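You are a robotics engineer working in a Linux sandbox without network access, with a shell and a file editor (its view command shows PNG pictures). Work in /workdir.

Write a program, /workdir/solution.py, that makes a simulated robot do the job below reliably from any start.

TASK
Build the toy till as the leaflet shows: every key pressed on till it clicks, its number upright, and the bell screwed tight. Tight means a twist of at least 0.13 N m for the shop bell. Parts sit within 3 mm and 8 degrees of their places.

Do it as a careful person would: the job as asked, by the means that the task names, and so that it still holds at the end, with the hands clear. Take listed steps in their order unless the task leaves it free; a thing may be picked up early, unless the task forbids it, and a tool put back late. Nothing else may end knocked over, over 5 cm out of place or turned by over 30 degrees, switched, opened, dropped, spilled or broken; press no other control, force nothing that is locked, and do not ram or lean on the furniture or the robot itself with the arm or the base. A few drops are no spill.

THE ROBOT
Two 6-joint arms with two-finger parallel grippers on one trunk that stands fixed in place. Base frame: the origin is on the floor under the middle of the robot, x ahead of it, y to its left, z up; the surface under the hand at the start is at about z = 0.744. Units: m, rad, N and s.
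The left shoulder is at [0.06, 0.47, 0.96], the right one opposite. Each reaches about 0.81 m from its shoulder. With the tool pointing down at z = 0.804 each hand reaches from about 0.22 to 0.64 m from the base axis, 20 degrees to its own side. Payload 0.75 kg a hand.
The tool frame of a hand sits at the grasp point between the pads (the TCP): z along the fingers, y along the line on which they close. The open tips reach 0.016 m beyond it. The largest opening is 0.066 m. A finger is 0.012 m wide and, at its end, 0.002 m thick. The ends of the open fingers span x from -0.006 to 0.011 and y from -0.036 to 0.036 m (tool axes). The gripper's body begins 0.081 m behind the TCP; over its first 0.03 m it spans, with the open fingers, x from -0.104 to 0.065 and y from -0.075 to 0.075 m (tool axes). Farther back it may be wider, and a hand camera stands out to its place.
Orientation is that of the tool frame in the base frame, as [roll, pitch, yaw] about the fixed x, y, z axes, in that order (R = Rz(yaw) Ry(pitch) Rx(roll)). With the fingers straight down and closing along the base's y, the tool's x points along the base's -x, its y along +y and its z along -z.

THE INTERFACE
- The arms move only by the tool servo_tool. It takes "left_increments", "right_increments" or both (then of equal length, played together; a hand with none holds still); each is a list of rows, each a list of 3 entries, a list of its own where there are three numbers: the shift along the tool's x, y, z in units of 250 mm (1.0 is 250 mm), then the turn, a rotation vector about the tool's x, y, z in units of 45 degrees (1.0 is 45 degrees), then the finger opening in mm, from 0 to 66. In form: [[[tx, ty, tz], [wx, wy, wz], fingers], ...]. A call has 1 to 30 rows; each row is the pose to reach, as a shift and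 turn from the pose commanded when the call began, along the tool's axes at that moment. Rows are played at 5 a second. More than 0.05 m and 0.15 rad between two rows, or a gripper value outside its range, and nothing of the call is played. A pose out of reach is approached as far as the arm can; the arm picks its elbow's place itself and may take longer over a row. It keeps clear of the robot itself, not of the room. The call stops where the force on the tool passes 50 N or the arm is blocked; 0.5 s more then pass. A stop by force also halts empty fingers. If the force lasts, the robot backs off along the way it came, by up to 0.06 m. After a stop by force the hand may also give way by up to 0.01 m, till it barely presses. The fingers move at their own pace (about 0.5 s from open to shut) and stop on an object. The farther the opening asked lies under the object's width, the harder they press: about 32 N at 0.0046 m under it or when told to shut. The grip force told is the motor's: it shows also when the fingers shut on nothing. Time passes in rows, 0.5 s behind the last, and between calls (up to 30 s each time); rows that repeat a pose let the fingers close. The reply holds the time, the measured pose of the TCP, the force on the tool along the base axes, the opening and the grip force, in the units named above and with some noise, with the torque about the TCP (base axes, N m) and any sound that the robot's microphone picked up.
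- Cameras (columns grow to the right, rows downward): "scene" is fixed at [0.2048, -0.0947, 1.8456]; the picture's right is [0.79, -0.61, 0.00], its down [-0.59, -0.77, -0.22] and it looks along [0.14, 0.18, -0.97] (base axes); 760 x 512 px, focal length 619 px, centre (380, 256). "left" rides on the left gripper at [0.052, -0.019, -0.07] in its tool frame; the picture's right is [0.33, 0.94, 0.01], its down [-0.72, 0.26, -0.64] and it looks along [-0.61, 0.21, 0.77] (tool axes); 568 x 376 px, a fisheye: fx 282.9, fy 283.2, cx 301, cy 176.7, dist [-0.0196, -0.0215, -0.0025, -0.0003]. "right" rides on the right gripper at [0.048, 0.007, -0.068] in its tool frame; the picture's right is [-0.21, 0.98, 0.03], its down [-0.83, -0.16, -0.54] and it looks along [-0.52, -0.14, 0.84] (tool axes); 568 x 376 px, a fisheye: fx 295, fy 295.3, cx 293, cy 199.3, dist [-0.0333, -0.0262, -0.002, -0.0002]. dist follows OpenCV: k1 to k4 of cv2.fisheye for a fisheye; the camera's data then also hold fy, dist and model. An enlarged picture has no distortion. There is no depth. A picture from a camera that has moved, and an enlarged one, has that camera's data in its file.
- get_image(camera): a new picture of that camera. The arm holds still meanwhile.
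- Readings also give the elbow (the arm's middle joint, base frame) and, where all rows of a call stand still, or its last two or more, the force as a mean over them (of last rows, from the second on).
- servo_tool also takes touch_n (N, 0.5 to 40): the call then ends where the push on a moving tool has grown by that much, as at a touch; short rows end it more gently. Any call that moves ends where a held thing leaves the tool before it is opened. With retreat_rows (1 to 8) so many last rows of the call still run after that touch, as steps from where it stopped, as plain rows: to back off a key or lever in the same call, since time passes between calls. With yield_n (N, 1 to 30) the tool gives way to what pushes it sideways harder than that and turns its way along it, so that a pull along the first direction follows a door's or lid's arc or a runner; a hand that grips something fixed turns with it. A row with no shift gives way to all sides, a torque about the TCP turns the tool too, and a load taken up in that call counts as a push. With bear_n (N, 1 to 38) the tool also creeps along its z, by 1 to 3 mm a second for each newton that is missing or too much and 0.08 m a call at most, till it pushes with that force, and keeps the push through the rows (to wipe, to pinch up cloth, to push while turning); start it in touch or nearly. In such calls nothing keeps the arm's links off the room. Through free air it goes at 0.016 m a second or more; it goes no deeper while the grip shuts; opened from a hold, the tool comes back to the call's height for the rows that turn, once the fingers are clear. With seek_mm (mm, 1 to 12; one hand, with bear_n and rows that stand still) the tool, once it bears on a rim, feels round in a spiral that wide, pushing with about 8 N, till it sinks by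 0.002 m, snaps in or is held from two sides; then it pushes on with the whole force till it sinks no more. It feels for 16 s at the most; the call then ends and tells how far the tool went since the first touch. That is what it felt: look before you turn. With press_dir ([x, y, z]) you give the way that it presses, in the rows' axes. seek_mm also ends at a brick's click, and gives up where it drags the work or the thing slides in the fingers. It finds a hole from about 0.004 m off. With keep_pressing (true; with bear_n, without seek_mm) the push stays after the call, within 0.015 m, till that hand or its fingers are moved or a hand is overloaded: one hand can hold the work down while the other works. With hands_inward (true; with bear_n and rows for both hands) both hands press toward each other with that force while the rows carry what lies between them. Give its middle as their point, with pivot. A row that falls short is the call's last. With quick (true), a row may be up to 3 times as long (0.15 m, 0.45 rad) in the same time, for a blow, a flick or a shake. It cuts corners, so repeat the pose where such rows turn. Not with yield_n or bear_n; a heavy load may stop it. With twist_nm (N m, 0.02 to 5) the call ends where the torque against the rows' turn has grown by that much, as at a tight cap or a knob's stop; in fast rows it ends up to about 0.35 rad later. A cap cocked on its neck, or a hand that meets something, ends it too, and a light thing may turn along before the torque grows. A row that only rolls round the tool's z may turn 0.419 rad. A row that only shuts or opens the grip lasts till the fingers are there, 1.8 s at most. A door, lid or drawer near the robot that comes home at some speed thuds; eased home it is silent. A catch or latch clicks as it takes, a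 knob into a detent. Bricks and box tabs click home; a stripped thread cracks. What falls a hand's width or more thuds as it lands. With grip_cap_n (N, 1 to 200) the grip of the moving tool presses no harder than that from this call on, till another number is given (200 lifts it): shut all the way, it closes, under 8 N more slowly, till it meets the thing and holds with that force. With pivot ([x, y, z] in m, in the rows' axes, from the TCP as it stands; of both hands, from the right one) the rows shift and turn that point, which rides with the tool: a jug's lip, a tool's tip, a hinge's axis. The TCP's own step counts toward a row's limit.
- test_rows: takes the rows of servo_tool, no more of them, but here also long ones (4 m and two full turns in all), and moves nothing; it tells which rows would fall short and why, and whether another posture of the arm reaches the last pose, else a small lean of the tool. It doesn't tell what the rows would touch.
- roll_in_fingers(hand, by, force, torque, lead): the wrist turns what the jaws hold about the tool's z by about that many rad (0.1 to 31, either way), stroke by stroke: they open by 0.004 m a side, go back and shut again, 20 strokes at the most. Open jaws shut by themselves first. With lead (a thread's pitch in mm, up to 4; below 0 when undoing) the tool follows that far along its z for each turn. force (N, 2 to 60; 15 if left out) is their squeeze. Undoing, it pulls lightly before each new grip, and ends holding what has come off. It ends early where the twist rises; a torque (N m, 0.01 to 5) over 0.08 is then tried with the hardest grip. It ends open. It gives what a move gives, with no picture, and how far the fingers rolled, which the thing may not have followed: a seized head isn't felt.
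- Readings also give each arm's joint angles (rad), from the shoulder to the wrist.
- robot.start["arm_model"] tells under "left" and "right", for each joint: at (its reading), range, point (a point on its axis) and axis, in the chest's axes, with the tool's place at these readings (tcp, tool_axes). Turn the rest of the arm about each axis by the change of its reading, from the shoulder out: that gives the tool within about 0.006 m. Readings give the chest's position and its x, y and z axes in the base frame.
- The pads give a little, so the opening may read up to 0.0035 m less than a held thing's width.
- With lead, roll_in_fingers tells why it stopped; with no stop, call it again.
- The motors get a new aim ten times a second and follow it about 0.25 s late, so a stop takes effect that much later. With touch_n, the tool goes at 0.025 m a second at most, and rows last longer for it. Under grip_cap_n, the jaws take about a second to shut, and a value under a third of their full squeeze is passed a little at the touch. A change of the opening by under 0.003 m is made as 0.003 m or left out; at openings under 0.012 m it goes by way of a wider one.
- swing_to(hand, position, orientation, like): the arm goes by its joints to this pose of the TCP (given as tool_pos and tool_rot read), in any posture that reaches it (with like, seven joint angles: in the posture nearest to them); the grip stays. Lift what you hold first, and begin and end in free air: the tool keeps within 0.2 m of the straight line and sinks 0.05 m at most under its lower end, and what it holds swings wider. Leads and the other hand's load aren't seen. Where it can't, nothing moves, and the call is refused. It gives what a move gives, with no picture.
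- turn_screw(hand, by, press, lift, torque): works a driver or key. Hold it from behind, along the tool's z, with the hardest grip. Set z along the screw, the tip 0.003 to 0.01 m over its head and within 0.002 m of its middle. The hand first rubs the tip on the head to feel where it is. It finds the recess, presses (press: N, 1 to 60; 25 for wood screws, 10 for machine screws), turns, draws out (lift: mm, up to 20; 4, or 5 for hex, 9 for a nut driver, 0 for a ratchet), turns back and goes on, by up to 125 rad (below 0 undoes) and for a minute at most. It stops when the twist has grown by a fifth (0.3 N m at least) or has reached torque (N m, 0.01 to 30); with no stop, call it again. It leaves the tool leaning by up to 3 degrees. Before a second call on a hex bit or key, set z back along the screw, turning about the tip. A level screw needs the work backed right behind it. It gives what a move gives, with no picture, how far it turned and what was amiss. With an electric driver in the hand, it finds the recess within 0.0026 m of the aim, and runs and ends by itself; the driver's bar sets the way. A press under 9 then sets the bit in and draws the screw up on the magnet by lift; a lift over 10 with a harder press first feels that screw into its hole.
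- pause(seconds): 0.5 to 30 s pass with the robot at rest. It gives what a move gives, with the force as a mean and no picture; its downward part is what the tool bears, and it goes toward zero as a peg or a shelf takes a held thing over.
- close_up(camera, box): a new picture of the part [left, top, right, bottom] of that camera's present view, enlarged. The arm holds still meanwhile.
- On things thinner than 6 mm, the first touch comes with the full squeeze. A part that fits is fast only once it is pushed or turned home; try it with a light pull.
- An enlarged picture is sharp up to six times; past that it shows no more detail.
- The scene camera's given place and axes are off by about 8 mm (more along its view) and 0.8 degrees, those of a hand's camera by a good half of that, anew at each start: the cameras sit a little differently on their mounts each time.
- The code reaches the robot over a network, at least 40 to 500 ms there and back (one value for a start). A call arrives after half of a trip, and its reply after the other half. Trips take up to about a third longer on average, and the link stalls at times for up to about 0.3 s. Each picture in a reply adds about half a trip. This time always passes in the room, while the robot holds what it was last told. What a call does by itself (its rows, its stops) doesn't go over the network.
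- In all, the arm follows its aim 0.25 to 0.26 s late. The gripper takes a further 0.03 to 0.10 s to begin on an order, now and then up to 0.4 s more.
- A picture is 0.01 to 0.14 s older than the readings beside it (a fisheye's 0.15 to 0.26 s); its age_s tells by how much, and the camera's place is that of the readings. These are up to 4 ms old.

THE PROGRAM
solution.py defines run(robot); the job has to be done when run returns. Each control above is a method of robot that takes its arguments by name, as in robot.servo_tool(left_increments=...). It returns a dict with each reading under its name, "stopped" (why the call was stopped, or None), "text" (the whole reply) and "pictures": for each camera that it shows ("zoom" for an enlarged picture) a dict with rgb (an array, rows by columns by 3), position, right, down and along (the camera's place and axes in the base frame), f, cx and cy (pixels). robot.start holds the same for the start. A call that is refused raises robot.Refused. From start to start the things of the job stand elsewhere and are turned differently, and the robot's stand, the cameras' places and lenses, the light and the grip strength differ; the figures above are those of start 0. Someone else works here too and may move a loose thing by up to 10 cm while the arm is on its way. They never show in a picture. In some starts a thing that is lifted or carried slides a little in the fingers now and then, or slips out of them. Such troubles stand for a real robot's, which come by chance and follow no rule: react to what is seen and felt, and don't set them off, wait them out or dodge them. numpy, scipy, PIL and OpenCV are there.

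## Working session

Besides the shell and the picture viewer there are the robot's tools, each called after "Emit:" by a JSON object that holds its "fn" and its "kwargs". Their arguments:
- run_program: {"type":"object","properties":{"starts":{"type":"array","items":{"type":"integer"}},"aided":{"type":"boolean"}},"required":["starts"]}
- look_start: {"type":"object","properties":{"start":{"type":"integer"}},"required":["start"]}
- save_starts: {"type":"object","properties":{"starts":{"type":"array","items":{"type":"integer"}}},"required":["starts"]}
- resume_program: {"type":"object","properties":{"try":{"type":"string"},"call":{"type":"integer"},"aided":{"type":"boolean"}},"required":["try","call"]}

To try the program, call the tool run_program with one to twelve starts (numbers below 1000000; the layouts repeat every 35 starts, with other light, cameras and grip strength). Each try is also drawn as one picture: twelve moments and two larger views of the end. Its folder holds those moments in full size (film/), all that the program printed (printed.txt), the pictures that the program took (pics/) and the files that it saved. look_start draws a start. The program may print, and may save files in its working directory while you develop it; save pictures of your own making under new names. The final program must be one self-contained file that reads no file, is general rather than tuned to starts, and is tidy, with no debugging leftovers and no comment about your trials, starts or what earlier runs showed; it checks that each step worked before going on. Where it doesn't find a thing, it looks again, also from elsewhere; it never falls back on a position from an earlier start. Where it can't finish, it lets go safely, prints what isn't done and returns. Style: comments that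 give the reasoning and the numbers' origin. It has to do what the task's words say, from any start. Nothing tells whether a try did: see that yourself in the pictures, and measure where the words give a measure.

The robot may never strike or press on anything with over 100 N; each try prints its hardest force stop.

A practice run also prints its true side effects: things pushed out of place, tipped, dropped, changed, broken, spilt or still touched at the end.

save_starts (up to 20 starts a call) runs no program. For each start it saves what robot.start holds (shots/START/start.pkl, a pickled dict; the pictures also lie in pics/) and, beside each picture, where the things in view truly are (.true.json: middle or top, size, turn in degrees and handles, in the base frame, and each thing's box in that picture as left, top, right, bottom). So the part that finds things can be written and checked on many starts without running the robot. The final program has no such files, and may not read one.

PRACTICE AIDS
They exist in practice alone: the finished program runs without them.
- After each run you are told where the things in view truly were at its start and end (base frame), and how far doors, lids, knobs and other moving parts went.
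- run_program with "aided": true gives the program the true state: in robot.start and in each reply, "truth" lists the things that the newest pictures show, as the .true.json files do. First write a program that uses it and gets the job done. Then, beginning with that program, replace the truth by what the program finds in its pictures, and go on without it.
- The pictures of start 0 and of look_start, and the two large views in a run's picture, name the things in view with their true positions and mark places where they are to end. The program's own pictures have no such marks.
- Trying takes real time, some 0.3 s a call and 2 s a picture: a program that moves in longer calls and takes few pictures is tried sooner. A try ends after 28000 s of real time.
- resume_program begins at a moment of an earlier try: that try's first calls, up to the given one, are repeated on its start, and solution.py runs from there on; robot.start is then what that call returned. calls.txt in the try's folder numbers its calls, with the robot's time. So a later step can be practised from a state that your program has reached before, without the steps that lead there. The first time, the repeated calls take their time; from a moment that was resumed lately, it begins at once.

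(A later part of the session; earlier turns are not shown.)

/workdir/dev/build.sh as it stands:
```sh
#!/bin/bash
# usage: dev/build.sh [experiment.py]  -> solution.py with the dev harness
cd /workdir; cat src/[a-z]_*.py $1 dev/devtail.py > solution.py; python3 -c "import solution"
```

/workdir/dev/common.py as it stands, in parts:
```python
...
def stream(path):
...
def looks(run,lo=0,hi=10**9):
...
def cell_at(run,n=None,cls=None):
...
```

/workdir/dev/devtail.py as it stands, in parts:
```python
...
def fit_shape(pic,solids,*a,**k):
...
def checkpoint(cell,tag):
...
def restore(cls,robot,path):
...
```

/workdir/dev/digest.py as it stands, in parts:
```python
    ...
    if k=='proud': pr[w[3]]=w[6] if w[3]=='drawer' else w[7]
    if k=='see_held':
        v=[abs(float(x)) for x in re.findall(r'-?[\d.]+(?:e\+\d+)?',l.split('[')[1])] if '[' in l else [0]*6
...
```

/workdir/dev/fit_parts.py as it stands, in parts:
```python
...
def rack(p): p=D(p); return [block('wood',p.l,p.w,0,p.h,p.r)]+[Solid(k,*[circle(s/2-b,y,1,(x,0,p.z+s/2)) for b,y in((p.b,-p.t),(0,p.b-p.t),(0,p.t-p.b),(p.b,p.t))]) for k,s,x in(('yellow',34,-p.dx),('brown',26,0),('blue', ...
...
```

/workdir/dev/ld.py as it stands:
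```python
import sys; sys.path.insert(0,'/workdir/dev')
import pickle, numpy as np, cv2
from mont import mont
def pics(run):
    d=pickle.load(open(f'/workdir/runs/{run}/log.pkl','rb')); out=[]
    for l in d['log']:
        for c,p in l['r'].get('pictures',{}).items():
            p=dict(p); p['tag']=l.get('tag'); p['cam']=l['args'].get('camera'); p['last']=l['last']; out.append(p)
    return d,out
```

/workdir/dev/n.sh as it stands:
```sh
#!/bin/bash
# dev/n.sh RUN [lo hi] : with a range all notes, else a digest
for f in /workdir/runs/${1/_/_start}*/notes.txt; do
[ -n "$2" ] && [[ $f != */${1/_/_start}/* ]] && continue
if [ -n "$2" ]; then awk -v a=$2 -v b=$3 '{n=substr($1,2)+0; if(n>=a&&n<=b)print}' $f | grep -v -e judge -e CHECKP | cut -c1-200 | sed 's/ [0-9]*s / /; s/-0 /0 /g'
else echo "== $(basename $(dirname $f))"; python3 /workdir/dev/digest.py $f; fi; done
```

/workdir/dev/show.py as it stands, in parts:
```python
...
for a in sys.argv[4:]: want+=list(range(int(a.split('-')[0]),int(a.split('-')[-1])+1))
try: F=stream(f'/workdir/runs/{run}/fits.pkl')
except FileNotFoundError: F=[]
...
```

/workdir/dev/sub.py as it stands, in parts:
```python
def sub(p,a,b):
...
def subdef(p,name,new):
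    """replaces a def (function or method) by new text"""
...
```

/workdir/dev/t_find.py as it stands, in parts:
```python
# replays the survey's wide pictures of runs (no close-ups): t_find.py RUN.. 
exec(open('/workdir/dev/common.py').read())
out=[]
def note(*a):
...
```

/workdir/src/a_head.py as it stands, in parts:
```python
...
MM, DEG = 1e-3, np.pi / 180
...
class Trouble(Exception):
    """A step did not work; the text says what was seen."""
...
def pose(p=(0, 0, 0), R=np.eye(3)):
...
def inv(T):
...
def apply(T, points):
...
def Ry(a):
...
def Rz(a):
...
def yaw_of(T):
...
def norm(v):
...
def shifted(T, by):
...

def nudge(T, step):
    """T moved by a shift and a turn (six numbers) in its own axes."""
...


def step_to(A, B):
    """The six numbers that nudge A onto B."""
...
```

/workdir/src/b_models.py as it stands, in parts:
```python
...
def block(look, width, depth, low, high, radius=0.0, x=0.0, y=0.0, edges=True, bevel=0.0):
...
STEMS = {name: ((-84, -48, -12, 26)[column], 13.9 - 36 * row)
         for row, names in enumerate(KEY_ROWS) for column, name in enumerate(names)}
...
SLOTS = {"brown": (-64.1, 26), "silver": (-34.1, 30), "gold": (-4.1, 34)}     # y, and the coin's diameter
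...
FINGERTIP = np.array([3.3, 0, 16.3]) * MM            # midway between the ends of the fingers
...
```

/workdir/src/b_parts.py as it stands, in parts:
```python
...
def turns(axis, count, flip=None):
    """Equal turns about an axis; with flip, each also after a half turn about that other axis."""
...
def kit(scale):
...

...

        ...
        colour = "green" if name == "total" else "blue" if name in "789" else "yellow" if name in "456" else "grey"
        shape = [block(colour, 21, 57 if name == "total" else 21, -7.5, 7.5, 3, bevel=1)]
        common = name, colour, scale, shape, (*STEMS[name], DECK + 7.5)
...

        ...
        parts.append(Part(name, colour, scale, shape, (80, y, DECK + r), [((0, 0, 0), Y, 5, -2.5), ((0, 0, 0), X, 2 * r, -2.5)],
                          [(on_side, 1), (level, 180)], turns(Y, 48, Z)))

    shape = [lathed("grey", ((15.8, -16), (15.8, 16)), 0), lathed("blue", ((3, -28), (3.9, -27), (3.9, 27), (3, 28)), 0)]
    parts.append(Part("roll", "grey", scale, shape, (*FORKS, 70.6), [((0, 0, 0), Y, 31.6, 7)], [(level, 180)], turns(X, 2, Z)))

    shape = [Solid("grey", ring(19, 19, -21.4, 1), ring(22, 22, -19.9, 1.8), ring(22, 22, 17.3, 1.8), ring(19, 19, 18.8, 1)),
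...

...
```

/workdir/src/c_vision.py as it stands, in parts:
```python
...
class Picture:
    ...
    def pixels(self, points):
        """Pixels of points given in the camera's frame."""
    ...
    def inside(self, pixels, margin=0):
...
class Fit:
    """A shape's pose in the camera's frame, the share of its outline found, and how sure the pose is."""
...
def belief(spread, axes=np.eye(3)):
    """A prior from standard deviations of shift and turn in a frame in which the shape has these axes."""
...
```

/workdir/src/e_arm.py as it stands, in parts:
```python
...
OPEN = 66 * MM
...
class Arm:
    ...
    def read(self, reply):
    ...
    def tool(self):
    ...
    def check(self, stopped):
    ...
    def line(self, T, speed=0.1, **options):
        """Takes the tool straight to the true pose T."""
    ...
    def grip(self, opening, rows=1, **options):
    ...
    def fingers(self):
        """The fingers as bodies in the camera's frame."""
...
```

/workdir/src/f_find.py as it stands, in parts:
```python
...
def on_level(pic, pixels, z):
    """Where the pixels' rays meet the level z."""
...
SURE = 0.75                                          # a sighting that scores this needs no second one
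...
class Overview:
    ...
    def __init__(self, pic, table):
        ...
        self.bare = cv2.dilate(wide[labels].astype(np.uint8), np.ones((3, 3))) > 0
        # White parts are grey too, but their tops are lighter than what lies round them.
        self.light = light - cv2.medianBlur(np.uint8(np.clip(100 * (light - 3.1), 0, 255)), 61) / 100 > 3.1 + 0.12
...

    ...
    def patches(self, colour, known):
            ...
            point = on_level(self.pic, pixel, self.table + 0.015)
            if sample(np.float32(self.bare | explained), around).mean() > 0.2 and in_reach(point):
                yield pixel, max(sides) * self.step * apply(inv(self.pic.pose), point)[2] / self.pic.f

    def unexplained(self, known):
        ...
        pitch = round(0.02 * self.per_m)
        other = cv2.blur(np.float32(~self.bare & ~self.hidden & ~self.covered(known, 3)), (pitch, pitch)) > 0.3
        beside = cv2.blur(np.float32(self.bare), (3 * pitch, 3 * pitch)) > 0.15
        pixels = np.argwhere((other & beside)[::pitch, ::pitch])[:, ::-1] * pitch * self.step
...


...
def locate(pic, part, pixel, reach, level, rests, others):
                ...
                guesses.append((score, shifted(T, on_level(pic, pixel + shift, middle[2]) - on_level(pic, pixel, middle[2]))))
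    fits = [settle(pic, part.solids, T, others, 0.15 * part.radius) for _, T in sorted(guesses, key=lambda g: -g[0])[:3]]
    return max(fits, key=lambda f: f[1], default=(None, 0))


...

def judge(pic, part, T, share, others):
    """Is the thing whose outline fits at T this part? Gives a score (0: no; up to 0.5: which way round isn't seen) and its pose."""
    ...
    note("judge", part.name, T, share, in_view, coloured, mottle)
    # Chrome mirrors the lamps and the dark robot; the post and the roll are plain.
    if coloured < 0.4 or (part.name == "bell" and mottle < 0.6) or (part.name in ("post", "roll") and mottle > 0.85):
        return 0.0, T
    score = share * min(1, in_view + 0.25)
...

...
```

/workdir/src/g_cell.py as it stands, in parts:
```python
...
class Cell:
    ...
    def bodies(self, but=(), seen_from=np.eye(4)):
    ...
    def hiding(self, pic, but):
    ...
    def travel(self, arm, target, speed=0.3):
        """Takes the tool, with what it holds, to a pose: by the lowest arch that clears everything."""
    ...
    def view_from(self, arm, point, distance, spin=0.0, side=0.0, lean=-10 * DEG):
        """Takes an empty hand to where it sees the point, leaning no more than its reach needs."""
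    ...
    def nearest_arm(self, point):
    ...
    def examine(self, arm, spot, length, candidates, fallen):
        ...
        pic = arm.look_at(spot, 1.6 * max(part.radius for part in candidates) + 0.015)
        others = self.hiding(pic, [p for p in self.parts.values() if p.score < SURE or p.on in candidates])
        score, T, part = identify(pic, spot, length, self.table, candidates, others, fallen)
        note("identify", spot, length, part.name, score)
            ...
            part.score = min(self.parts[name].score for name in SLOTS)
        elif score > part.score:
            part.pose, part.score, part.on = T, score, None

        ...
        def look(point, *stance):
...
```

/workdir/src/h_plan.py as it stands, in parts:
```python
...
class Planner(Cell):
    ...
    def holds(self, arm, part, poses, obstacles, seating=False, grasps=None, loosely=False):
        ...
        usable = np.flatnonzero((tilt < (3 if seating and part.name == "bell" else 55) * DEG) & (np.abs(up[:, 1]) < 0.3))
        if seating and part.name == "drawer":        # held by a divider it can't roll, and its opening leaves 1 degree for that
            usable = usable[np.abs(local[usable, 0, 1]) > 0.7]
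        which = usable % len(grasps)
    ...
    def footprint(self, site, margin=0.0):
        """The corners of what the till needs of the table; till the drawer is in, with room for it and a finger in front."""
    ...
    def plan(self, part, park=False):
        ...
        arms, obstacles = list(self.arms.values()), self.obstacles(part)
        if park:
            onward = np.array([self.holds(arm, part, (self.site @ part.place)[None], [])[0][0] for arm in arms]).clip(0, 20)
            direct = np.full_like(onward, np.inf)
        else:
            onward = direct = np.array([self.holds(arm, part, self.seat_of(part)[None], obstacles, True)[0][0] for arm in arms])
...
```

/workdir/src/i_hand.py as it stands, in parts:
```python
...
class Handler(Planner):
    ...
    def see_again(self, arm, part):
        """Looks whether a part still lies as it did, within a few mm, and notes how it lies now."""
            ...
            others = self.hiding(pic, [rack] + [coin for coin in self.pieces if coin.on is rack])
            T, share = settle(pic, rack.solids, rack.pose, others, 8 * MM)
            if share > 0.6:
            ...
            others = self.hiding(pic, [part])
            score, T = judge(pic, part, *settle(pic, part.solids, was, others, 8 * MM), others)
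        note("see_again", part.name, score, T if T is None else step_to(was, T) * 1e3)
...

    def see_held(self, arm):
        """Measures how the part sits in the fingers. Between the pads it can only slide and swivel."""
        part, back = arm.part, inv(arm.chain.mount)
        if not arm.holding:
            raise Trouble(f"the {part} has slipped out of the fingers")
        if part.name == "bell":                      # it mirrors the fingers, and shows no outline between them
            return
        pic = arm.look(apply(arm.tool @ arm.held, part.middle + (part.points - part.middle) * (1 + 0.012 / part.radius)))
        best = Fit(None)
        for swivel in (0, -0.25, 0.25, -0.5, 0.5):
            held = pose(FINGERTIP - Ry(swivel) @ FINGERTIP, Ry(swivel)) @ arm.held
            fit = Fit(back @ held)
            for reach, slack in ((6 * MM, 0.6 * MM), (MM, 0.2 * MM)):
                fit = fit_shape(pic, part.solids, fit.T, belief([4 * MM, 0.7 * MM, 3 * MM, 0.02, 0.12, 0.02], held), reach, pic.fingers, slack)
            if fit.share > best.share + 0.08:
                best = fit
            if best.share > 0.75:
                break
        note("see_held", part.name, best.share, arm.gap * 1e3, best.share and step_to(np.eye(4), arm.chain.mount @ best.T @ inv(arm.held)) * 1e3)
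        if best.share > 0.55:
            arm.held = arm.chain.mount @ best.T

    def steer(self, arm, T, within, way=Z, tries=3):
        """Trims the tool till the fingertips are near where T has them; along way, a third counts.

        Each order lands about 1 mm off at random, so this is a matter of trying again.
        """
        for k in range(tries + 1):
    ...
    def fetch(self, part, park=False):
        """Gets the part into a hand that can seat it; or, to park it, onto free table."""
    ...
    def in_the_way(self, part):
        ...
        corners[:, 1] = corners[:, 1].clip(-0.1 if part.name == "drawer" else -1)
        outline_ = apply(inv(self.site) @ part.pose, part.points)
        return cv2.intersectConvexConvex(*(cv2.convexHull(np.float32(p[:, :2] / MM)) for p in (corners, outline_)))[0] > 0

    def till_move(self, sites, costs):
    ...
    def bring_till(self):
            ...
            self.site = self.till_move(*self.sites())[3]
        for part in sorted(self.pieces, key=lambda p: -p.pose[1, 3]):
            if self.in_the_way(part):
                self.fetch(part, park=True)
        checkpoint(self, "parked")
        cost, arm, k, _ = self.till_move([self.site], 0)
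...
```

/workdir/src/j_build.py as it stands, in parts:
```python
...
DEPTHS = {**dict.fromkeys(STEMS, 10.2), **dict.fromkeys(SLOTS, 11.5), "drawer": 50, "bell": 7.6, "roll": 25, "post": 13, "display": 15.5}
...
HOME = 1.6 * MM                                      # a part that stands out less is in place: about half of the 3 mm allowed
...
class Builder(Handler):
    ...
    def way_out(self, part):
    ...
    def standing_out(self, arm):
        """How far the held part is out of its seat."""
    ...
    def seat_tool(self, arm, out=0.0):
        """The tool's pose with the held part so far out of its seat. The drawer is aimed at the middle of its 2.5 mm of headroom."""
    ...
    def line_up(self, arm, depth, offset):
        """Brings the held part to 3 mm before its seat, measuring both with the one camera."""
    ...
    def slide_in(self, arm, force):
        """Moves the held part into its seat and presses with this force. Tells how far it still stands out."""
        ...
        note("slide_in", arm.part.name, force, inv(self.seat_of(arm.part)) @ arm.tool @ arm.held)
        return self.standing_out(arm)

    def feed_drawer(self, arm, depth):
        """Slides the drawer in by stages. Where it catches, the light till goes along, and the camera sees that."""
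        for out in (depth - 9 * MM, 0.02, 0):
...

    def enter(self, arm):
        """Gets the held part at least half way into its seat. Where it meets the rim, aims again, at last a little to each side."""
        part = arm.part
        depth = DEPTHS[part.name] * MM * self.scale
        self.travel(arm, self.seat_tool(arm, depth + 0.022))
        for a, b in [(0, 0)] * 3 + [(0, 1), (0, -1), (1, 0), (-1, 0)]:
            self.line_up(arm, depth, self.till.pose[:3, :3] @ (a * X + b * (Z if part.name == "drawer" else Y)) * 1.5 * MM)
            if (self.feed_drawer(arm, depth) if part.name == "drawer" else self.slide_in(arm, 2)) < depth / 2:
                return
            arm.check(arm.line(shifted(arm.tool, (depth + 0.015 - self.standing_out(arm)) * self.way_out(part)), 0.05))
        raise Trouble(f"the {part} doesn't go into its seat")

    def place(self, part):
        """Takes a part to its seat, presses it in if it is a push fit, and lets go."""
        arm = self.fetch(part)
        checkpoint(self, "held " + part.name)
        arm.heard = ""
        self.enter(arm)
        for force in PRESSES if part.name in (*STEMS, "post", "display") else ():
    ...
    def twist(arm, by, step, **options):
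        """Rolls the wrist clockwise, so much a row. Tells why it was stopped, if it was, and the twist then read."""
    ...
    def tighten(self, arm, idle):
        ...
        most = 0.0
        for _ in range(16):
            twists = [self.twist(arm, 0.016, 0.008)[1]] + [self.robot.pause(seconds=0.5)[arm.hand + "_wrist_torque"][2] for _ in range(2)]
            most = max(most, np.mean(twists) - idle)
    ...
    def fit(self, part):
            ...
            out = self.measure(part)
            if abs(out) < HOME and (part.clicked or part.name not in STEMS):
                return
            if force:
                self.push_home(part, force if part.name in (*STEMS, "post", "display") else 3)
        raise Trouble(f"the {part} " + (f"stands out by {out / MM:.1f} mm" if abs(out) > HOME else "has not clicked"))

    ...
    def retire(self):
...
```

```bash
cd /workdir && export OMP_NUM_THREADS=1; cat > /tmp/e.py <<'E'
exec(open('/workdir/dev/sub.py').read())
sub('b_parts','[block(colour, 21, 57 if name == "total" else 21, -7.5, 7.5, 3, bevel=1)]','[block(colour, 20.85, 56.85 if name == "total" else 20.85, -7.5, 7.5, 2.85, bevel=1)]')
subdef('f_find','settle','''
def settle(pic, solids, T, others, reach):
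    """Fits a shape that is at rest near pose T. Gives its pose and the share of its outline found.

    The cameras' tilt is good to 0.01 rad, and their height is better known than a small outline tells it.
    """
    radius = max(norm(solid.points[:, :2]).max() for solid in solids)
    for slack in (0.8 * MM, 0.3 * MM):
        spread = max(reach, 3 * MM)
        prior = belief([spread, spread, 0.015 * radius, 0.01, 0.01, min(spread / radius, 0.2)], T)
        fit = fit_shape(pic, solids, inv(pic.pose) @ T, prior, reach, others, slack)
        T, reach = pic.pose @ fit.T, 1.5 * MM
    return T, fit.share


def settle_lying(pic, part, T, others, reach):
    """settle, for a part that can only have slid and turned on what it lies on."""
    F, share = settle(pic, part.solids, T, others, reach)
    R = Rz(yaw_of(F @ inv(T))) @ T[:3, :3]
    middle = on_level(pic, pic.pixels(apply(inv(pic.pose) @ F, part.middle)), apply(T, part.middle)[2])
    return pose(middle - R @ part.middle, R), share
''')
sub('f_find','fits = [settle(pic, part.solids, T,','fits = [settle_lying(pic, part, T,')
sub('i_hand','settle(pic, rack.solids, rack.pose,','settle_lying(pic, rack, rack.pose,')
sub('i_hand','*settle(pic, part.solids, was, others, 8 * MM), others)','*settle_lying(pic, part, was, others, 8 * MM), others, True)')
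sub('f_find','def judge(pic, part, T, share, others):','def judge(pic, part, T, share, others, expected=False):')
sub('f_find','''    # Chrome mirrors the lamps and the dark robot; the post and the roll are plain.
    if coloured < 0.4 or (part.name == "bell" and mottle < 0.6) or (part.name in ("post", "roll") and mottle > 0.85):
        return 0.0, T''','''    # Chrome mirrors the lamps and the dark robot; the post and the roll are plain. Glare and shade can
    # spoil both signs, so where the part is expected, a good outline is enough.
    alike = coloured > 0.4 and {"bell": mottle > 0.6, "post": mottle < 0.85, "roll": mottle < 0.85}.get(part.name, True)
    if not (alike or expected and share > 0.8):
        return 0.0, T''')
E
python3 /tmp/e.py
cat > /tmp/t.py <<'E'
exec(open('/workdir/dev/common.py').read())
def held_fit(pic,part,held0,tight=0.01):
    back=inv(pic.mount); res=[]
    for swivel,play in ((0,tight),(0,.12),(-0.25,.12),(0.25,.12),(-0.5,.12),(0.5,.12)):
        held = pose(FINGERTIP - Ry(swivel) @ FINGERTIP, Ry(swivel)) @ held0
        fit = Fit(back @ held)
        for reach, slack in ((6 * MM, 0.6 * MM) if play>.1 else (3*MM,0.2*MM), (MM, 0.2 * MM)):
            fit = fit_shape(pic, part.solids, fit.T, belief([4 * MM, 0.7 * MM, (3 if play>.1 else 1) * MM, 0.02 if play>.1 else tight, play, 0.02], held), reach, pic.fingers, slack)
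        res.append(fit)
    return res
for s in map(int,sys.argv[1:]):
    run=f'025_start{s}'; c=cell_at(run); F=stream(f'runs/{run}/fits.pkl')
    L=[l.replace('[',' ').replace(']',' ').split() for l in open(f'runs/{run}/notes.txt') if l[0]=='#']
    for i,w in enumerate(L):
        if w[2]=='see_held' and len(w)>8:
            n=int(w[0][1:]); pic=looks(run,n,n)[0]; part=c.parts[w[3]]
            if L[i-1][2]=='grip':
                f=max([f for f in F if f[0]==n][1::2],key=lambda f:f[2]); held=inv(nudge(np.eye(4),np.array(w[6:12],float)*1e-3))@pic.mount@f[3]; h0=held; k=0; print(); print(w[3],end=': ')
            k+=1
            if k>3: continue
            R=held_fit(pic,part,held); d=lambda f: step_to(np.eye(4),pic.mount@f.T@inv(h0))[4]*1e3
            b=max(R[1:],key=lambda f:f.share)
            print('#%d T%.2f(%d) L%.2f(%d) B%.2f(%d)'%(n,R[0].share,d(R[0]),R[1].share,d(R[1]),b.share,d(b)),end=' | ')
            held=pic.mount@(R[0] if R[0].share>0.8 or R[0].share>b.share-0.08 else b).T
E
python3 /tmp/t.py 44 > /tmp/o1 & python3 /tmp/t.py 40 > /tmp/o2; wait; cat /tmp/o1 /tmp/o2
```

```text
5: #166 T1.00(2) L1.00(37) B1.00(37) | #168 T0.99(6) L0.99(38) B0.99(38) | 
6: #181 T1.00(2) L1.00(32) B1.00(32) | #183 T0.99(6) L0.99(34) B0.99(60) | 
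total: #197 T0.97(18) L0.98(30) B0.99(35) | #199 T0.99(23) L1.00(25) B1.00(25) | 
0: #211 T0.99(0) L0.99(4) B0.99(4) | #213 T0.99(1) L0.99(0) B0.99(10) | 
9: #230 T0.99(2) L0.99(26) B1.00(11) | #232 T0.99(5) L1.00(29) B1.00(29) | 
3: #245 T0.72(1) L0.69(-75) B0.78(674) | #249 T1.00(-1) L0.99(-18) B1.00(-9) | 
drawer: #280 T0.90(-3) L0.90(-3) B0.90(-3) | #283 T0.88(-1) L0.88(-1) B0.89(-1) | #289 T0.89(-2) L0.89(-2) B0.89(-2) | 
7: #457 T0.83(-15) L0.95(-100) B0.95(-100) | #461 T0.88(-35) L0.93(-117) B0.93(-108) | #467 T0.92(-63) L0.95(-107) B0.95(-107) | 
7: #530 T0.99(-2) L0.99(-12) B0.99(-10) | #534 T0.82(-28) L0.91(-119) B0.93(-357) | #542 T0.91(-68) L0.93(-127) B0.94(-291) | 
7: #603 T0.97(2) L0.96(14) B1.00(-115) | #608 T0.97(-1) L1.00(-16) B1.00(-16) | 
8: #626 T0.92(11) L0.92(43) B0.92(43) | #630 T0.98(25) L0.98(46) B0.98(46) | 
9: #648 T0.98(6) L0.95(41) B0.97(50) | #652 T0.97(20) L0.98(57) B0.98(57) | 
4: #674 T0.98(4) L0.99(33) B0.99(33) | #678 T0.99(15) L0.99(46) B0.99(46) | 
5: #699 T0.86(3) L0.83(30) B0.87(10) | #703 T0.95(12) L0.96(43) B0.96(43) | 
total: #158 T0.99(8) L1.00(16) B1.00(16) | #160 T0.99(12) L0.98(17) B0.99(14) | 
0: #173 T1.00(3) L1.00(34) B1.00(34) | #175 T0.99(6) L0.99(42) B1.00(104) | 
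5: #187 T0.99(2) L0.99(48) B0.99(91) | #190 T1.00(5) L1.00(54) B1.00(54) | 
9: #202 T1.00(1) L0.99(16) B0.99(16) | #204 T1.00(2) L1.00(21) B1.00(21) | 
display: #218 T0.98(-2) L0.97(1) B0.98(-1) | #221 T0.99(-1) L0.99(3) B0.99(0) | 
2: #235 T1.00(3) L1.00(14) B1.00(14) | #238 T1.00(9) L1.00(20) B1.00(20) | 
drawer: #270 T0.96(-7) L0.96(-7) B0.96(-7) | #273 T0.77(-6) L0.78(-6) B0.78(-6) | #279 T0.76(-3) L0.75(-3) B0.76(-4) | 
7: #443 T0.98(6) L0.98(47) B0.98(47) | #448 T0.98(15) L0.98(59) B0.98(59) | 
8: #465 T0.97(7) L0.98(51) B0.98(35) | #470 T0.97(10) L0.96(32) B0.97(17) | 
9: #491 T0.92(1) L0.92(38) B0.94(105) | #495 T0.99(4) L1.00(44) B1.00(44) | #502 T1.00(5) L1.00(9) B1.00(9) | 
4: #521 T0.90(1) L0.90(30) B0.90(30) | #526 T0.98(4) L0.98(71) B0.98(30) | 
5: #545 T0.98(2) L0.98(53) B0.99(92) | #548 T1.00(3) L1.00(12) B1.00(12) | #555 T1.00(4) L1.00(15) B1.00(15) | 
6: #575 T0.99(1) L0.99(48) B0.99(91) | #579 T0.92(3) L0.92(41) B0.92(-33) | 
1: #597 T0.99(-2) L0.99(-23) B1.00(31) | #601 T0.98(-1) L0.97(-49) B1.00(-81) | 
2: #621 T0.95(-1) L0.95(-15) B0.95(-15) | #624 T1.00(-1) L1.00(-12) B1.00(-12) | 
3: #642 T0.96(-2) L0.99(-105) B0.99(-105) | #646 T0.94(-5) L0.98(-97) B0.98(-131) | 
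0: #663 T1.00(0) L1.00(-7) B1.00(-7) | #666 T1.00(-1) L1.00(-10) B1.00(-10) | 
total: #686 T0.99(10) L1.00(22) B1.00(22) | #690 T0.95(8) L0.95(9) B0.95(9) | 
brown: #714 T0.97(0) L0.99(-5) B1.00(-251) | #718 T0.96(0) L0.94(-18) B0.97(540) | 
silver: #736 T0.83(-45) L0.83(-90) B0.84(-92) | #740 T0.99(-37) L0.99(-38) B0.99(-38) | 
gold: #807 T1.00(8) L1.00(8) B1.00(8) | #811 T1.00(3) L1.00(8) B1.00(8) | 
```

```bash
cd /workdir && export OMP_NUM_THREADS=1; cat > /tmp/e.py <<'E'
exec(open('/workdir/dev/sub.py').read())
subdef('i_hand','see_held','''
    def see_held(self, arm):
        """Measures how the part sits in the fingers. Between the pads it can only slide and swivel.

        An outline tells a swivel poorly, so one is believed only where it fits much better than none.
        """
        part = arm.part
        if not arm.holding:
            raise Trouble(f"the {part} has slipped out of the fingers")
        if part.name == "bell":                      # it mirrors the fingers, and shows no outline between them
            return
        pic = arm.look(apply(arm.tool @ arm.held, part.middle + (part.points - part.middle) * (1 + 0.012 / part.radius)))

        def fitted(swivel, play, reach):
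            held = pose(FINGERTIP - Ry(swivel) @ FINGERTIP, Ry(swivel)) @ arm.held
            prior = belief([4 * MM, 0.7 * MM, 2 * MM, 0.005, play, 0.02], held)
            rough = fit_shape(pic, part.solids, inv(arm.chain.mount) @ held, prior, reach, pic.fingers, reach / 14)
            return fit_shape(pic, part.solids, rough.T, prior, MM, pic.fingers, 0.2 * MM)

        best = fitted(0, 0.003, 4 * MM)
        if best.share < 0.8:
            rival = max([fitted(0, 0.003, 0.012)] + [fitted(a, 0.12, 9 * MM) for a in (0, -0.25, 0.25, -0.5, 0.5)], key=lambda f: round(f.share, 1))
            best = rival if rival.share > best.share + 0.12 else best
        note("see_held", part.name, best.share, arm.gap * 1e3, best.share and step_to(np.eye(4), arm.chain.mount @ best.T @ inv(arm.held)) * 1e3)
        if best.share > 0.55:
            arm.held = arm.chain.mount @ best.T
''')
E
python3 /tmp/e.py; dev/n.sh 025_40 705 860 | grep -v -e see_till -e steer | cut -c1-100; dev/n.sh 025_57 0 300 | grep -e post -e roll; grep -e "judge post" -e "judge roll" runs/025_start57/notes.txt | cut -c1-100 | tail -12
```

```text
#709 coin silver [-0.14 0.04 0.27] 1
#709 coin gold [0.07 0.01 -0.38] 1
#709 coin brown [-0.21 -0.52 -0.54] 1
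#709 see_again brown 1 [-2 -0.03 0.55 -49.2 -2 -5.8]
#712 grip brown 3.6 4.8 30.6
#714 see_held brown 0.99 3.6 [0.39 -0.43 -0.43 -14.7 -5.8 -3.8]
#718 see_held brown 0.96 3.6 [1.2 1.1 -2.2 9.8 -16 -19]
#722 slide_in brown 2 <-0.1 0.9 0.1 y0.0 t7.7>
#727 proud brown 1 <0.1 0.1 -0.2 y-0.9 t0.2>
#727 plan silver right 0.09 0.89 <336.9 -192.9 782.7 y-169.9 t173.1> None
#731 coin silver [-0.15 0.03 0.27] 1
#731 see_again silver 1 [-1.2 5.3 -0.44 -130 19.6 -0.09]
#734 grip silver 27.2 28.5 31
#736 see_held silver 0.83 27.2 [0.89 -0.13 -1.1 -0.77 -91.5 -2.8]
#740 see_held silver 0.99 27.2 [-0.07 0.14 -0.31 -1.4 52.4 -1.6]
#743 slide_in silver 2 <1.3 0.3 -1.5 y0.2 t0.4>
#748 proud silver 1 <0.6 0.0 -1.8 y-0.2 t0.1>
#748 poke left 0.95 <-3.6 0.0 30.5 y180.0 t156.0>
#761 proud silver 1 <0.2 0.1 2.1 y0.3 t0.4>
#761 poke left 0.93 <-3.6 0.0 30.5 y180.0 t156.0>
#771 proud silver 1 <0.2 0.1 1.8 y-0.0 t0.4>
#771 poke left 0.94 <-3.6 0.0 30.5 y180.0 t156.0>
#781 proud silver 1 <0.1 0.2 1.7 y-0.0 t0.4>
#781 TROUBLE the silver coin stands out by 1.7 mm
#785 find_till_again 0.9 <399.8 23.1 747.9 y-165.3 t0.3>
#787 proud silver 1 <0.4 -0.1 1.6 y0.1 t0.2>
#787 poke left 0.94 <-3.6 0.0 30.5 y180.0 t156.0>
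#798 proud silver 1 <0.0 0.1 0.8 y-0.1 t0.4>
#798 plan gold right 0.03 0.81 <352.3 -282.4 784.9 y-169.8 t178.8> None
#802 coin gold [-0.12 -0.2 -0.55] 1
#802 see_again gold 1 [0.14 0.23 -0.7 -35 -14.9 3.2]
#805 grip gold 31.2 32.3 31
#807 see_held gold 1 31.2 [0.25 -0.02 -0.97 -1.3 8.9 6.4]
#811 see_held gold 1 29.2 [0.1 0.1 4.5 1.1 -0.52 -3]
#818 slide_in gold 2 <1.3 1.0 -0.5 y-0.1 t0.4>
#823 proud gold 1 <0.7 0.1 -2.3 y-0.3 t0.1>
#823 poke left 1.1 <-3.6 0.0 32.4 y180.0 t156.0>
#836 proud gold 1 <0.3 -0.2 1.7 y-0.1 t0.1>
#836 poke left 1.1 <-3.6 0.0 32.4 y180.0 t156.0>
#846 proud gold 1 <0.3 -0.2 1.6 y-0.2 t0.2>
#846 poke left 1.1 <-3.6 0.0 32.4 y180.0 t156.0>
#856 proud gold 1 <0.3 -0.1 1.6 y-0.1 t0.2>
#856 plan roll right 1.7 5 <717.8 -316.4 774.2 y156.7 t142.7> None
#71 identify [0.62 0.53 0.75] 0.08 post 0
#90 identify [0.62 0.36 0.75] 0.07 roll 0
#157 identify [0.26 -0.24 0.75] 0.03 roll 0.84
#167 identify [0.22 0.04 0.75] 0.07 post 0
#216 identify [0.27 0.54 0.75] 0.02 post 0
#217 identify [0.27 0.37 0.77] 0.06 post 0
#218 identify [0.27 0.37 0.77] 0.06 post 0
#219 identify [0.27 0.37 0.77] 0.06 post 0
#220 identify [0.27 0.37 0.77] 0.06 post 0
#223 identify [0.65 0.48 0.75] 0.02 post 0
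#224 identify [0.28 0.54 0.75] 0.03 post 0
#225 identify [0.56 0.54 0.75] 0.04 post 0
#226 identify [0.39 0.4 0.77] 0.06 post 0
#227 identify [0.39 0.4 0.77] 0.06 post 0
#228 identify [0.67 0.46 0.75] 0.06 post 0
#229 identify [0.53 0.37 0.75] 0.06 post 0
#234 identify [0.76 0.16 0.75] 0.03 post 0
#235 identify [0.61 0.34 0.75] 0.02 post 0
#236 identify [0.63 0.5 0.75] 0.01 post 0
#237 identify [0.56 0.36 0.77] 0.06 post 0
#240 identify [0.56 0.27 0.75] 0.04 post 0
#241 identify [0.61 0.52 0.75] 0.08 post 0
#242 identify [0.47 0.53 0.75] 0.04 post 0
#243 identify [0.52 0.26 0.77] 0.06 post 0
#246 identify [0.48 0.25 0.75] 0.08 post 0
#247 identify [0.23 0.3 0.75] 0.03 post 0
#248 identify [0.23 0.17 0.75] 0.02 post 0
#249 identify [0.27 0.52 0.75] 0.04 post 0
#250 identify [0.26 0.29 0.77] 0.06 post 0
#251 identify [0.26 0.29 0.77] 0.06 post 0
#252 identify [0.24 0.56 0.75] 0.06 post 0
#253 identify [0.26 0.29 0.77] 0.06 post 0
#256 identify [0.23 0.27 0.75] 0.07 post 0
#257 identify [0.23 -0.01 0.75] 0.06 post 0
#258 identify [0.32 -0.1 0.75] 0.02 post 0
#259 identify [0.23 0.13 0.77] 0.06 post 0
#260 identify [0.23 0.13 0.77] 0.06 post 0
#263 identify [0.59 0.42 0.75] 0.06 post 0
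#264 identify [0.63 0.25 0.75] 0.05 post 0
#265 identify [0.37 -0.02 0.75] 0.06 post 0
#266 identify [0.37 -0.02 0.75] 0.06 post 0
#267 identify [0.42 -0.02 0.75] 0.06 post 0
#268 identify [0.48 -0.01 0.75] 0.06 post 0
#271 identify [0.62 0.33 0.75] 0.04 post 0
#272 identify [0.59 -0.1 0.75] 0.02 post 0
#273 identify [0.61 -0.1 0.75] 0.02 post 0
#274 identify [0.57 0.29 0.75] 0.06 post 0
#275 identify [0.62 -0.01 0.77] 0.06 post 0
#276 identify [0.62 0.03 0.77] 0.06 post 0
#277 identify [0.62 0.02 0.75] 0.06 post 0
#282 identify [0.42 -0.39 0.75] 0.04 post 0
#283 identify [0.5 -0.31 0.75] 0.02 post 0
#284 identify [0.52 -0.27 0.75] 0.06 post 0
#287 identify [0.69 -0.24 0.75] 0.03 post 0
#290 identify [0.82 -0.25 0.75] 0.02 post 0
#293 identify [0.75 -0.23 0.75] 0.06 post 0
#294 identify [0.57 -0.14 0.75] 0.04 post 0
#295 identify [0.56 -0.14 0.75] 0.06 post 0
#298 identify [0.4 -0.18 0.75] 0.06 post 0
#299 identify [0.48 -0.17 0.75] 0.03 post 0
#300 identify [0.45 -0.34 0.77] 0.06 post 0
#157 124s judge roll <259.4 -240.3 755.8 y90.2 t0.4> 0.92 1 1 0.45
#157 124s judge post <256.4 -241.4 771.6 y2.4 t1.1> 0.61 1 1 0.09
#237 203s judge post <561.8 365.9 770.8 y10.4 t0.2> 0.77 0.92 0 0.57
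#265 251s judge post <370.8 -13.9 770.3 y3.3 t1.0> 0.77 0.6 0 0.62
#266 251s judge post <371.8 -13.9 770.2 y3.2 t0.9> 0.79 0.63 0 0.6
#277 262s judge post <644.2 0.6 750.4 y-166.2 t90.0> 0.63 1 0.43 1.2
#283 283s judge post <524.3 -268.1 751.9 y121.0 t90.0> 0.65 0.99 0 0.32
#284 283s judge post <523.7 -268.0 750.6 y-58.8 t90.1> 0.62 1 0 0.34
#300 324s judge post <453.5 -342.6 770.5 y85.5 t0.0> 0.91 1 0 0.05
#311 337s judge post <263.0 -248.2 771.0 y11.4 t0.5> 0.91 1 0.97 0.65
```

```bash
cd /workdir && export OMP_NUM_THREADS=1; python3 dev/show.py 025_40 4 0.6 731 747 748 760 761 811 823 836; cp /tmp/a.png /tmp/1.png; python3 - <<'E'
exec(open('/workdir/dev/common.py').read())
for p in looks('025_start57',140,175): 
    px=p.pixels(apply(inv(p.pose),[.205,-.135,.76]))
    if p.inside(px): print(p.n,px,p.f)
E
```

```text
161 [361.7 283.5] 1098.4
166 [355.1 134.8] 487.2
169 [179.5 108.2] 1156.8
```

View /tmp/1.png

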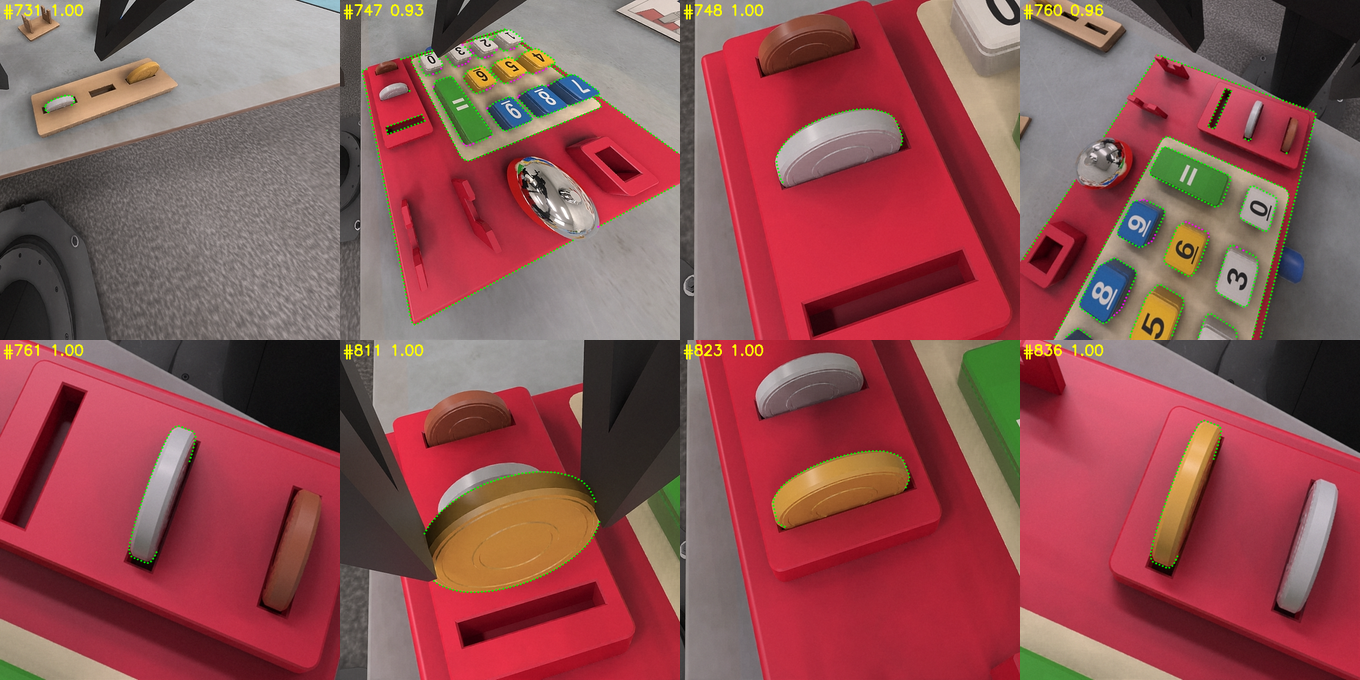

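```bash
cd /workdir && export OMP_NUM_THREADS=1; python3 dev/show.py 025_57 4 0.6 156 161 166 169 308 311 300 157; dev/n.sh 025_57 150 172 | cut -c1-80
```

```text
#151 identify [0.5 -0.17 0.75] 0.04 3 0
#152 identify [0.42 -0.17 0.75] 0.01 3 0
#153 identify [0.48 -0.35 0.75] 0.03 bell 0
#154 identify [0.32 -0.18 0.75] 0.01 bell 0
#157 identify [0.26 -0.24 0.75] 0.03 roll 0.84
#158 identify [0.49 -0.39 0.75] 0.04 3 0
#159 identify [0.22 -0.5 0.75] 0.01 3 0
#160 identify [0.3 -0.14 0.75] 0.01 3 0
#161 identify [0.23 -0.16 0.75] 0.01 3 0
#162 identify [0.23 -0.2 0.75] 0.01 3 0
#163 identify [0.29 -0.17 0.75] 0.05 bell 0
#164 identify [0.49 -0.18 0.75] 0.03 bell 0
#167 identify [0.22 0.04 0.75] 0.07 post 0
#168 identify [0.22 -0.2 0.75] 0.04 3 0
#169 identify [0.22 -0.08 0.75] 0.03 3 0
#170 identify [0.23 -0.03 0.75] 0.03 3 0
#171 identify [0.3 -0.16 0.75] 0.05 bell 0.57
#172 identify [0.38 -0.18 0.75] 0.06 bell 0
```

View /tmp/a.png

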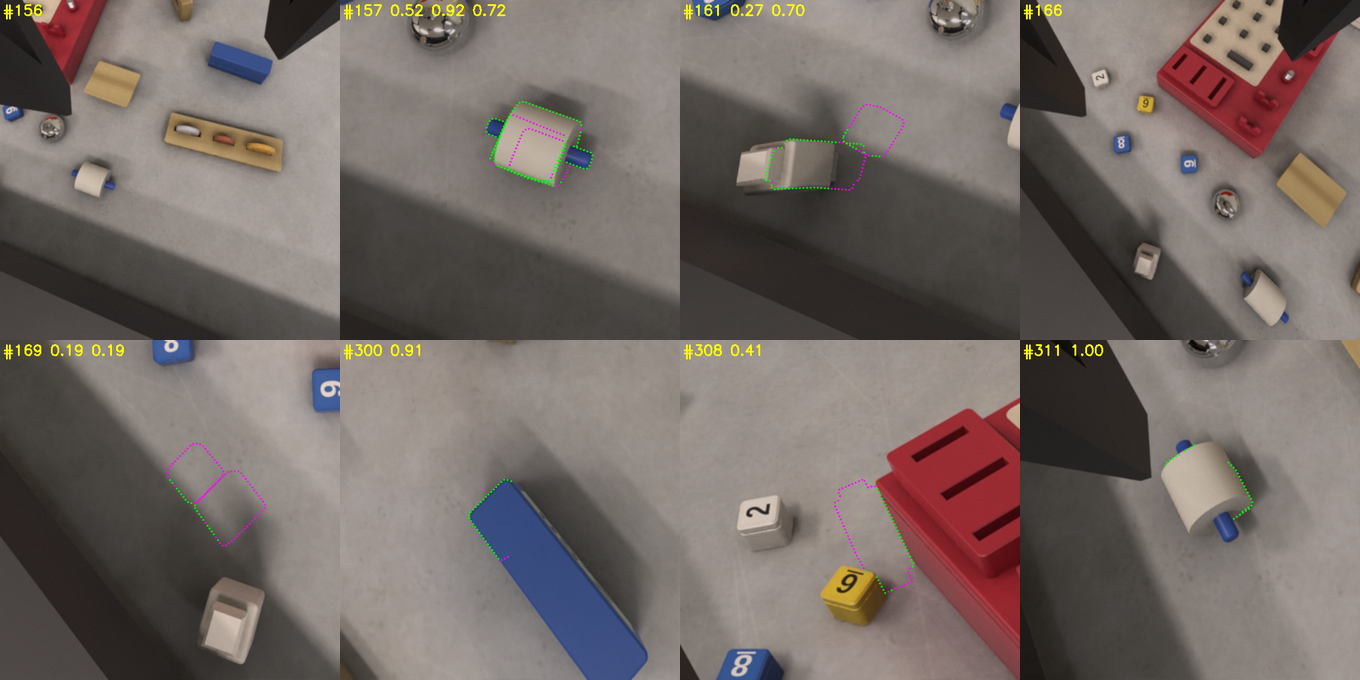

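```bash
cd /workdir && export OMP_NUM_THREADS=1; cat > /tmp/e.py <<'E'
exec(open('/workdir/dev/sub.py').read())
sub('a_head','''def nudge(T, step):''','''def overlap(a, b):
    """Do two sets of points cover any of the same ground?"""
    return cv2.intersectConvexConvex(*(cv2.convexHull(np.float32(p[:, :2] / MM)) for p in (a, b)))[0] > 0


def nudge(T, step):''')
sub('i_hand','''        outline_ = apply(inv(self.site) @ part.pose, part.points)
        return cv2.intersectConvexConvex(*(cv2.convexHull(np.float32(p[:, :2] / MM)) for p in (corners, outline_)))[0] > 0
''','''        return overlap(corners, apply(inv(self.site) @ part.pose, part.points))

    def clear_site(self):
        """Parks what lies on the till's site; then makes sure that nothing near it has been moved onto it meanwhile."""
        for _ in range(3):
            for part in sorted(filter(self.in_the_way, self.pieces), key=lambda p: -p.pose[1, 3]):
                self.fetch(part, park=True)
            for part in sorted(self.pieces, key=lambda p: p.pose[1, 3]):
                arm = self.nearest_arm(part.pose[:3, 3])
                if overlap(self.footprint(self.site, 0.1), apply(part.pose, part.points)) and self.view_from(arm, part.pose[:3, 3], 0.24):
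                    self.see_again(arm, part)
            if not any(map(self.in_the_way, self.pieces)):
                return
        raise Trouble("the till's site can't be cleared")
''')
sub('i_hand','''        for part in sorted(self.pieces, key=lambda p: -p.pose[1, 3]):
            if self.in_the_way(part):
                self.fetch(part, park=True)
        checkpoint''','''        self.clear_site()
        checkpoint''')
sub('i_hand','''                if park:
                    arm.grip(OPEN)
                    self.see_again(arm, part)
                    return arm''','''                if park:
                    return arm''')
sub('f_find','''        # White parts are grey too,''','''        self.plain = self.bare | smooth & (light < usual)          # that, and the table in deep shade
        # White parts are grey too,''')
sub('f_find','np.float32(self.bare | explained), around','np.float32(self.plain | explained), around')
sub('f_find','beside = cv2.blur(np.float32(self.bare),','beside = cv2.blur(np.float32(self.plain),')
sub('f_find','other = cv2.blur(np.float32(~self.bare &','other = cv2.blur(np.float32(~self.plain &')
sub('g_cell','''        others = self.hiding(pic, [p for p in self.parts.values() if p.score < SURE or p.on in candidates])
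''','''        unsure = [p for p in self.parts.values() if p.score < SURE or p.on in candidates]
        others = self.hiding(pic, unsure)
''')
sub('g_cell','''        elif score > part.score:
            part.pose, part.score, part.on = T, score, None''','''        elif score > part.score and not any(overlap(apply(T, 0.8 * part.points), apply(P, solids[0].points))
                                            for solids, P in self.bodies(unsure)):
            part.pose, part.score, part.on = T, score, None''')
sub('h_plan','''        if seating and part.name == "drawer":        # held by a divider it can't roll, and its opening leaves 1 degree for that
            usable = usable[np.abs(local[usable, 0, 1]) > 0.7]''','''        if seating and part.name == "drawer":        # by a divider, so that it can't roll, and with the camera facing the till
            usable = usable[local[usable, 1, 0] < -0.5]''')
sub('b_parts','''                          [(on_side, 1), (level, 180)], turns(Y, 48, Z)))
''','''                          [(on_side, 1), (level, 180)], turns(Y, 48, Z)))
        coin = parts[-1]                             # gripped by its rim, a standing coin is squeezed out of the fingers
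        safe = (coin.widths < 0.01) | (np.abs(coin.grasps[:, 1, 2]) > 0.55)
        coin.grasps, coin.widths = coin.grasps[safe], coin.widths[safe]
''')
sub('j_build','''        for _ in range(16):
            twists = [self.twist(arm, 0.016, 0.008)[1]]''','''        for _ in range(40):                          # at 20 N m a rad, a step adds 0.1 N m at the most
            twists = [self.twist(arm, 0.005, 0.005)[1]]''')
subdef('j_build','enter','''
    def enter(self, arm):
        """Gets the held part at least half way into its seat. Where it meets the rim, aims again, at last a little to each side."""
        part = arm.part
        depth, out = DEPTHS[part.name] * MM * self.scale, self.way_out(part)
        self.travel(arm, self.seat_tool(arm, depth + 0.022))
        # The seats guide a part in from 1.7 mm off. How it sits is least sure along the pads, so that way comes first.
        for along, across in [(0, 0), (0, 0), (2, 0), (-2, 0), (0, 1.5), (0, -1.5), (4, 0), (-4, 0)]:
            self.line_up(arm, depth, (along * np.cross(out, arm.tool[:3, 1]) + across * arm.tool[:3, 1]) * MM)
            if part.name == "drawer":
                self.feed_drawer(arm, depth)
            elif depth / 2 < self.slide_in(arm, 2) < depth - 2 * MM:
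                self.slide_in(arm, 8)
            if self.standing_out(arm) < depth / 2:
                return
            arm.check(arm.line(shifted(arm.tool, (depth + 0.015 - self.standing_out(arm)) * out), 0.05))
        raise Trouble(f"the {part} doesn't go into its seat")
''')
sub('j_build','''                break
        return self.standing_out(arm)

    def enter''','''                break

    def enter''')
sub('j_build','''            if abs(out) < HOME and (part.clicked or part.name not in STEMS):
                return''','''            home = out < HOME * (2 if part.name in SLOTS else 1)          # a coin that leans in its slot seems higher
            if home and (part.clicked or part.name not in STEMS):
                return''')
sub('j_build','''(f"stands out by {out / MM:.1f} mm" if abs(out) > HOME else "has not clicked")''','''("has not clicked" if home else f"stands out by {out / MM:.1f} mm")''')
E
python3 /tmp/e.py
cat > dev/digest.py <<'E'
import sys,re,collections
L=open(sys.argv[1]).read().split('\n'); tries=collections.Counter(); pr={}; out=[]; picks=0; tw=''
for i,l in enumerate(L):
    w=l.split()
    if len(w)<3 or w[0][0]!='#': continue
    k=w[2]; last=w[0]+' '+w[1]
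    if k=='slide_in' and w[4]=='2': tries[w[3]]+=1
    if k=='feed': tries['drawer']+=1
    if k=='grip': picks+=1
    if k=='proud': pr[w[3]]=w[6] if w[3]=='drawer' else w[7]
    if k=='see_held':
        v=[abs(float(x)) for x in re.findall(r'-?[\d.]+(?:e\+\d+)?',l.split('[')[1])] if '[' in l else [0]*6
        if float(w[4])<0.6 or max(v[:3])>3 or max(v[3:])>120: out.append(l)
    if k in('TROUBLE','find') or k=='REPLY' and not re.search(r'\[heard: snap\]|torque grew',l) or k=='poke' and 'bell' in pr: out.append(l.replace('REPLY servo_tool',''))
    if k=='Traceback':
        j=i+1
        while L[j].startswith(' '): j+=1
        out.append(w[0]+' EXC '+' < '.join(x.split(', ',1)[1] for x in L[i:j][::-1] if 'File' in x)[:120]+L[j][:120])
seen=collections.Counter(); key=lambda l: re.sub(r'[-\d.]{2,}','',l.split(None,2)[2])[:28]
tot=collections.Counter(map(key,out)); n=0
for l in out:
    seen[key(l)]+=1
    if seen[key(l)]<=(2 if tot[key(l)]==2 else 1) and (n<14 or 'EXC' in l): n+=1; print(re.sub(r' \d+s +',' ',l,count=1)[:250 if 'EXC' in l else 130],'x%d'%tot[key(l)] if tot[key(l)]>2 else '')
print(last,'picks',picks,'| tries',*[f'{k}:{v}' for k,v in tries.items() if v>(3 if k=='drawer' else 1)],'| proud',len(pr),*[f'{k}:{v}' for k,v in pr.items() if abs(float(v))>0.9])
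E
cat > /tmp/x.py <<'E'
def run(robot):
    c = restore(Builder, robot, '/workdir/runs/025_start40/cp/856.pkl')
    for part in c.pieces:
        if not part.done:
            checkpoint(c, "before " + part.name)
            c.persist(c.fit, part)
            part.done = True
    checkpoint(c,'all')
    c.retire()
E
dev/build.sh /tmp/x.py; ls runs/025_start40/cp | tr '\n' ' '
```

```text
149.pkl 243.pkl 260.pkl 270.pkl 301.pkl 312.pkl 431.pkl 443.pkl 457.pkl 465.pkl 482.pkl 491.pkl 512.pkl 521.pkl 537.pkl 545.pkl 566.pkl 575.pkl 589.pkl 597.pkl 613.pkl 621.pkl 634.pkl 642.pkl 655.pkl 663.pkl 678.pkl 686.pkl 704.pkl 714.pkl 727.pkl 736.pkl 798.pkl 807.pkl 856.pkl 
```

Emit:
{"fn": "resume_program", "kwargs": {"try": "025_start40", "call": 856}}

```text
start 40: the program ran to its end; ended at 1454 s after 75 calls; force stops 0; side effects: none; picture: runs/026_start40/film.png
truly, at the start (base frame, m): till body middle [0.562, 0.036, 0.785], turned -48.0 degrees; cash insert middle [0.566, 0.351, 0.764], turned -80.0 degrees; display post middle [0.576, -0.25, 0.779], turned -151.0 degrees; price display middle [0.442, -0.053, 0.767], turned 107.0 degrees; paper roll middle [0.723, -0.319, 0.763], turned -23.0 degrees; gold play coin middle [0.352, -0.28, 0.768], turned 100.0 degrees; silver play coin middle [0.337, -0.192, 0.766], turned 100.0 degrees; brown play coin middle [0.344, -0.237, 0.764], turned 100.0 degrees; number five key middle [0.331, 0.084, 0.755], turned 76.0 degrees; number seven key middle [0.315, 0.469, 0.755], turned -173.0 degrees; number two key middle [0.37, -0.072, 0.755], turned -180.0 degrees; number nine key middle [0.31, 0.05, 0.755], turned 118.0 degrees; number one key middle [0.312, 0.308, 0.755], turned -173.0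 degrees; number zero key middle [0.374, 0.177, 0.755], turned -171.0 degrees; number eight key middle [0.458, 0.33, 0.755], turned 70.0 degrees; number three key middle [0.544, 0.216, 0.755], turned 61.0 degrees
truly, at the end (base frame, m): till body middle [0.401, 0.023, 0.785], turned -166.0 degrees; cash insert middle [0.393, 0.056, 0.77], turned -166.0 degrees; display post middle [0.459, -0.021, 0.828], turned -166.0 degrees; price display middle [0.459, -0.021, 0.866], turned -166.0 degrees; paper roll middle [0.342, -0.043, 0.814], turned 14.0 degrees; gold play coin middle [0.325, 0.008, 0.812], turned -166.0 degrees; silver play coin middle [0.318, 0.035, 0.81], turned -166.0 degrees; brown play coin middle [0.312, 0.063, 0.808], turned -167.0 degrees; number five key middle [0.44, 0.055, 0.803], turned -165.0 degrees; number seven key middle [0.481, 0.03, 0.803], turned -166.0 degrees; number two key middle [0.431, 0.088, 0.803], turned -166.0 degrees; number nine key middle [0.415, 0.013, 0.803], turned -165.0 degrees; number one key middle [0.465, 0.096, 0.803], turned -166.0 degrees; number zero key middle [0.363, 0.07, 0.803], turned -166.0 degrees; number eight key middle [0.448, 0.021, 0.803], turned -166.0 degrees; number three key middle [0.398, 0.079, 0.803], turned -165.0 degrees
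real 130 s, cpu 3 s
```

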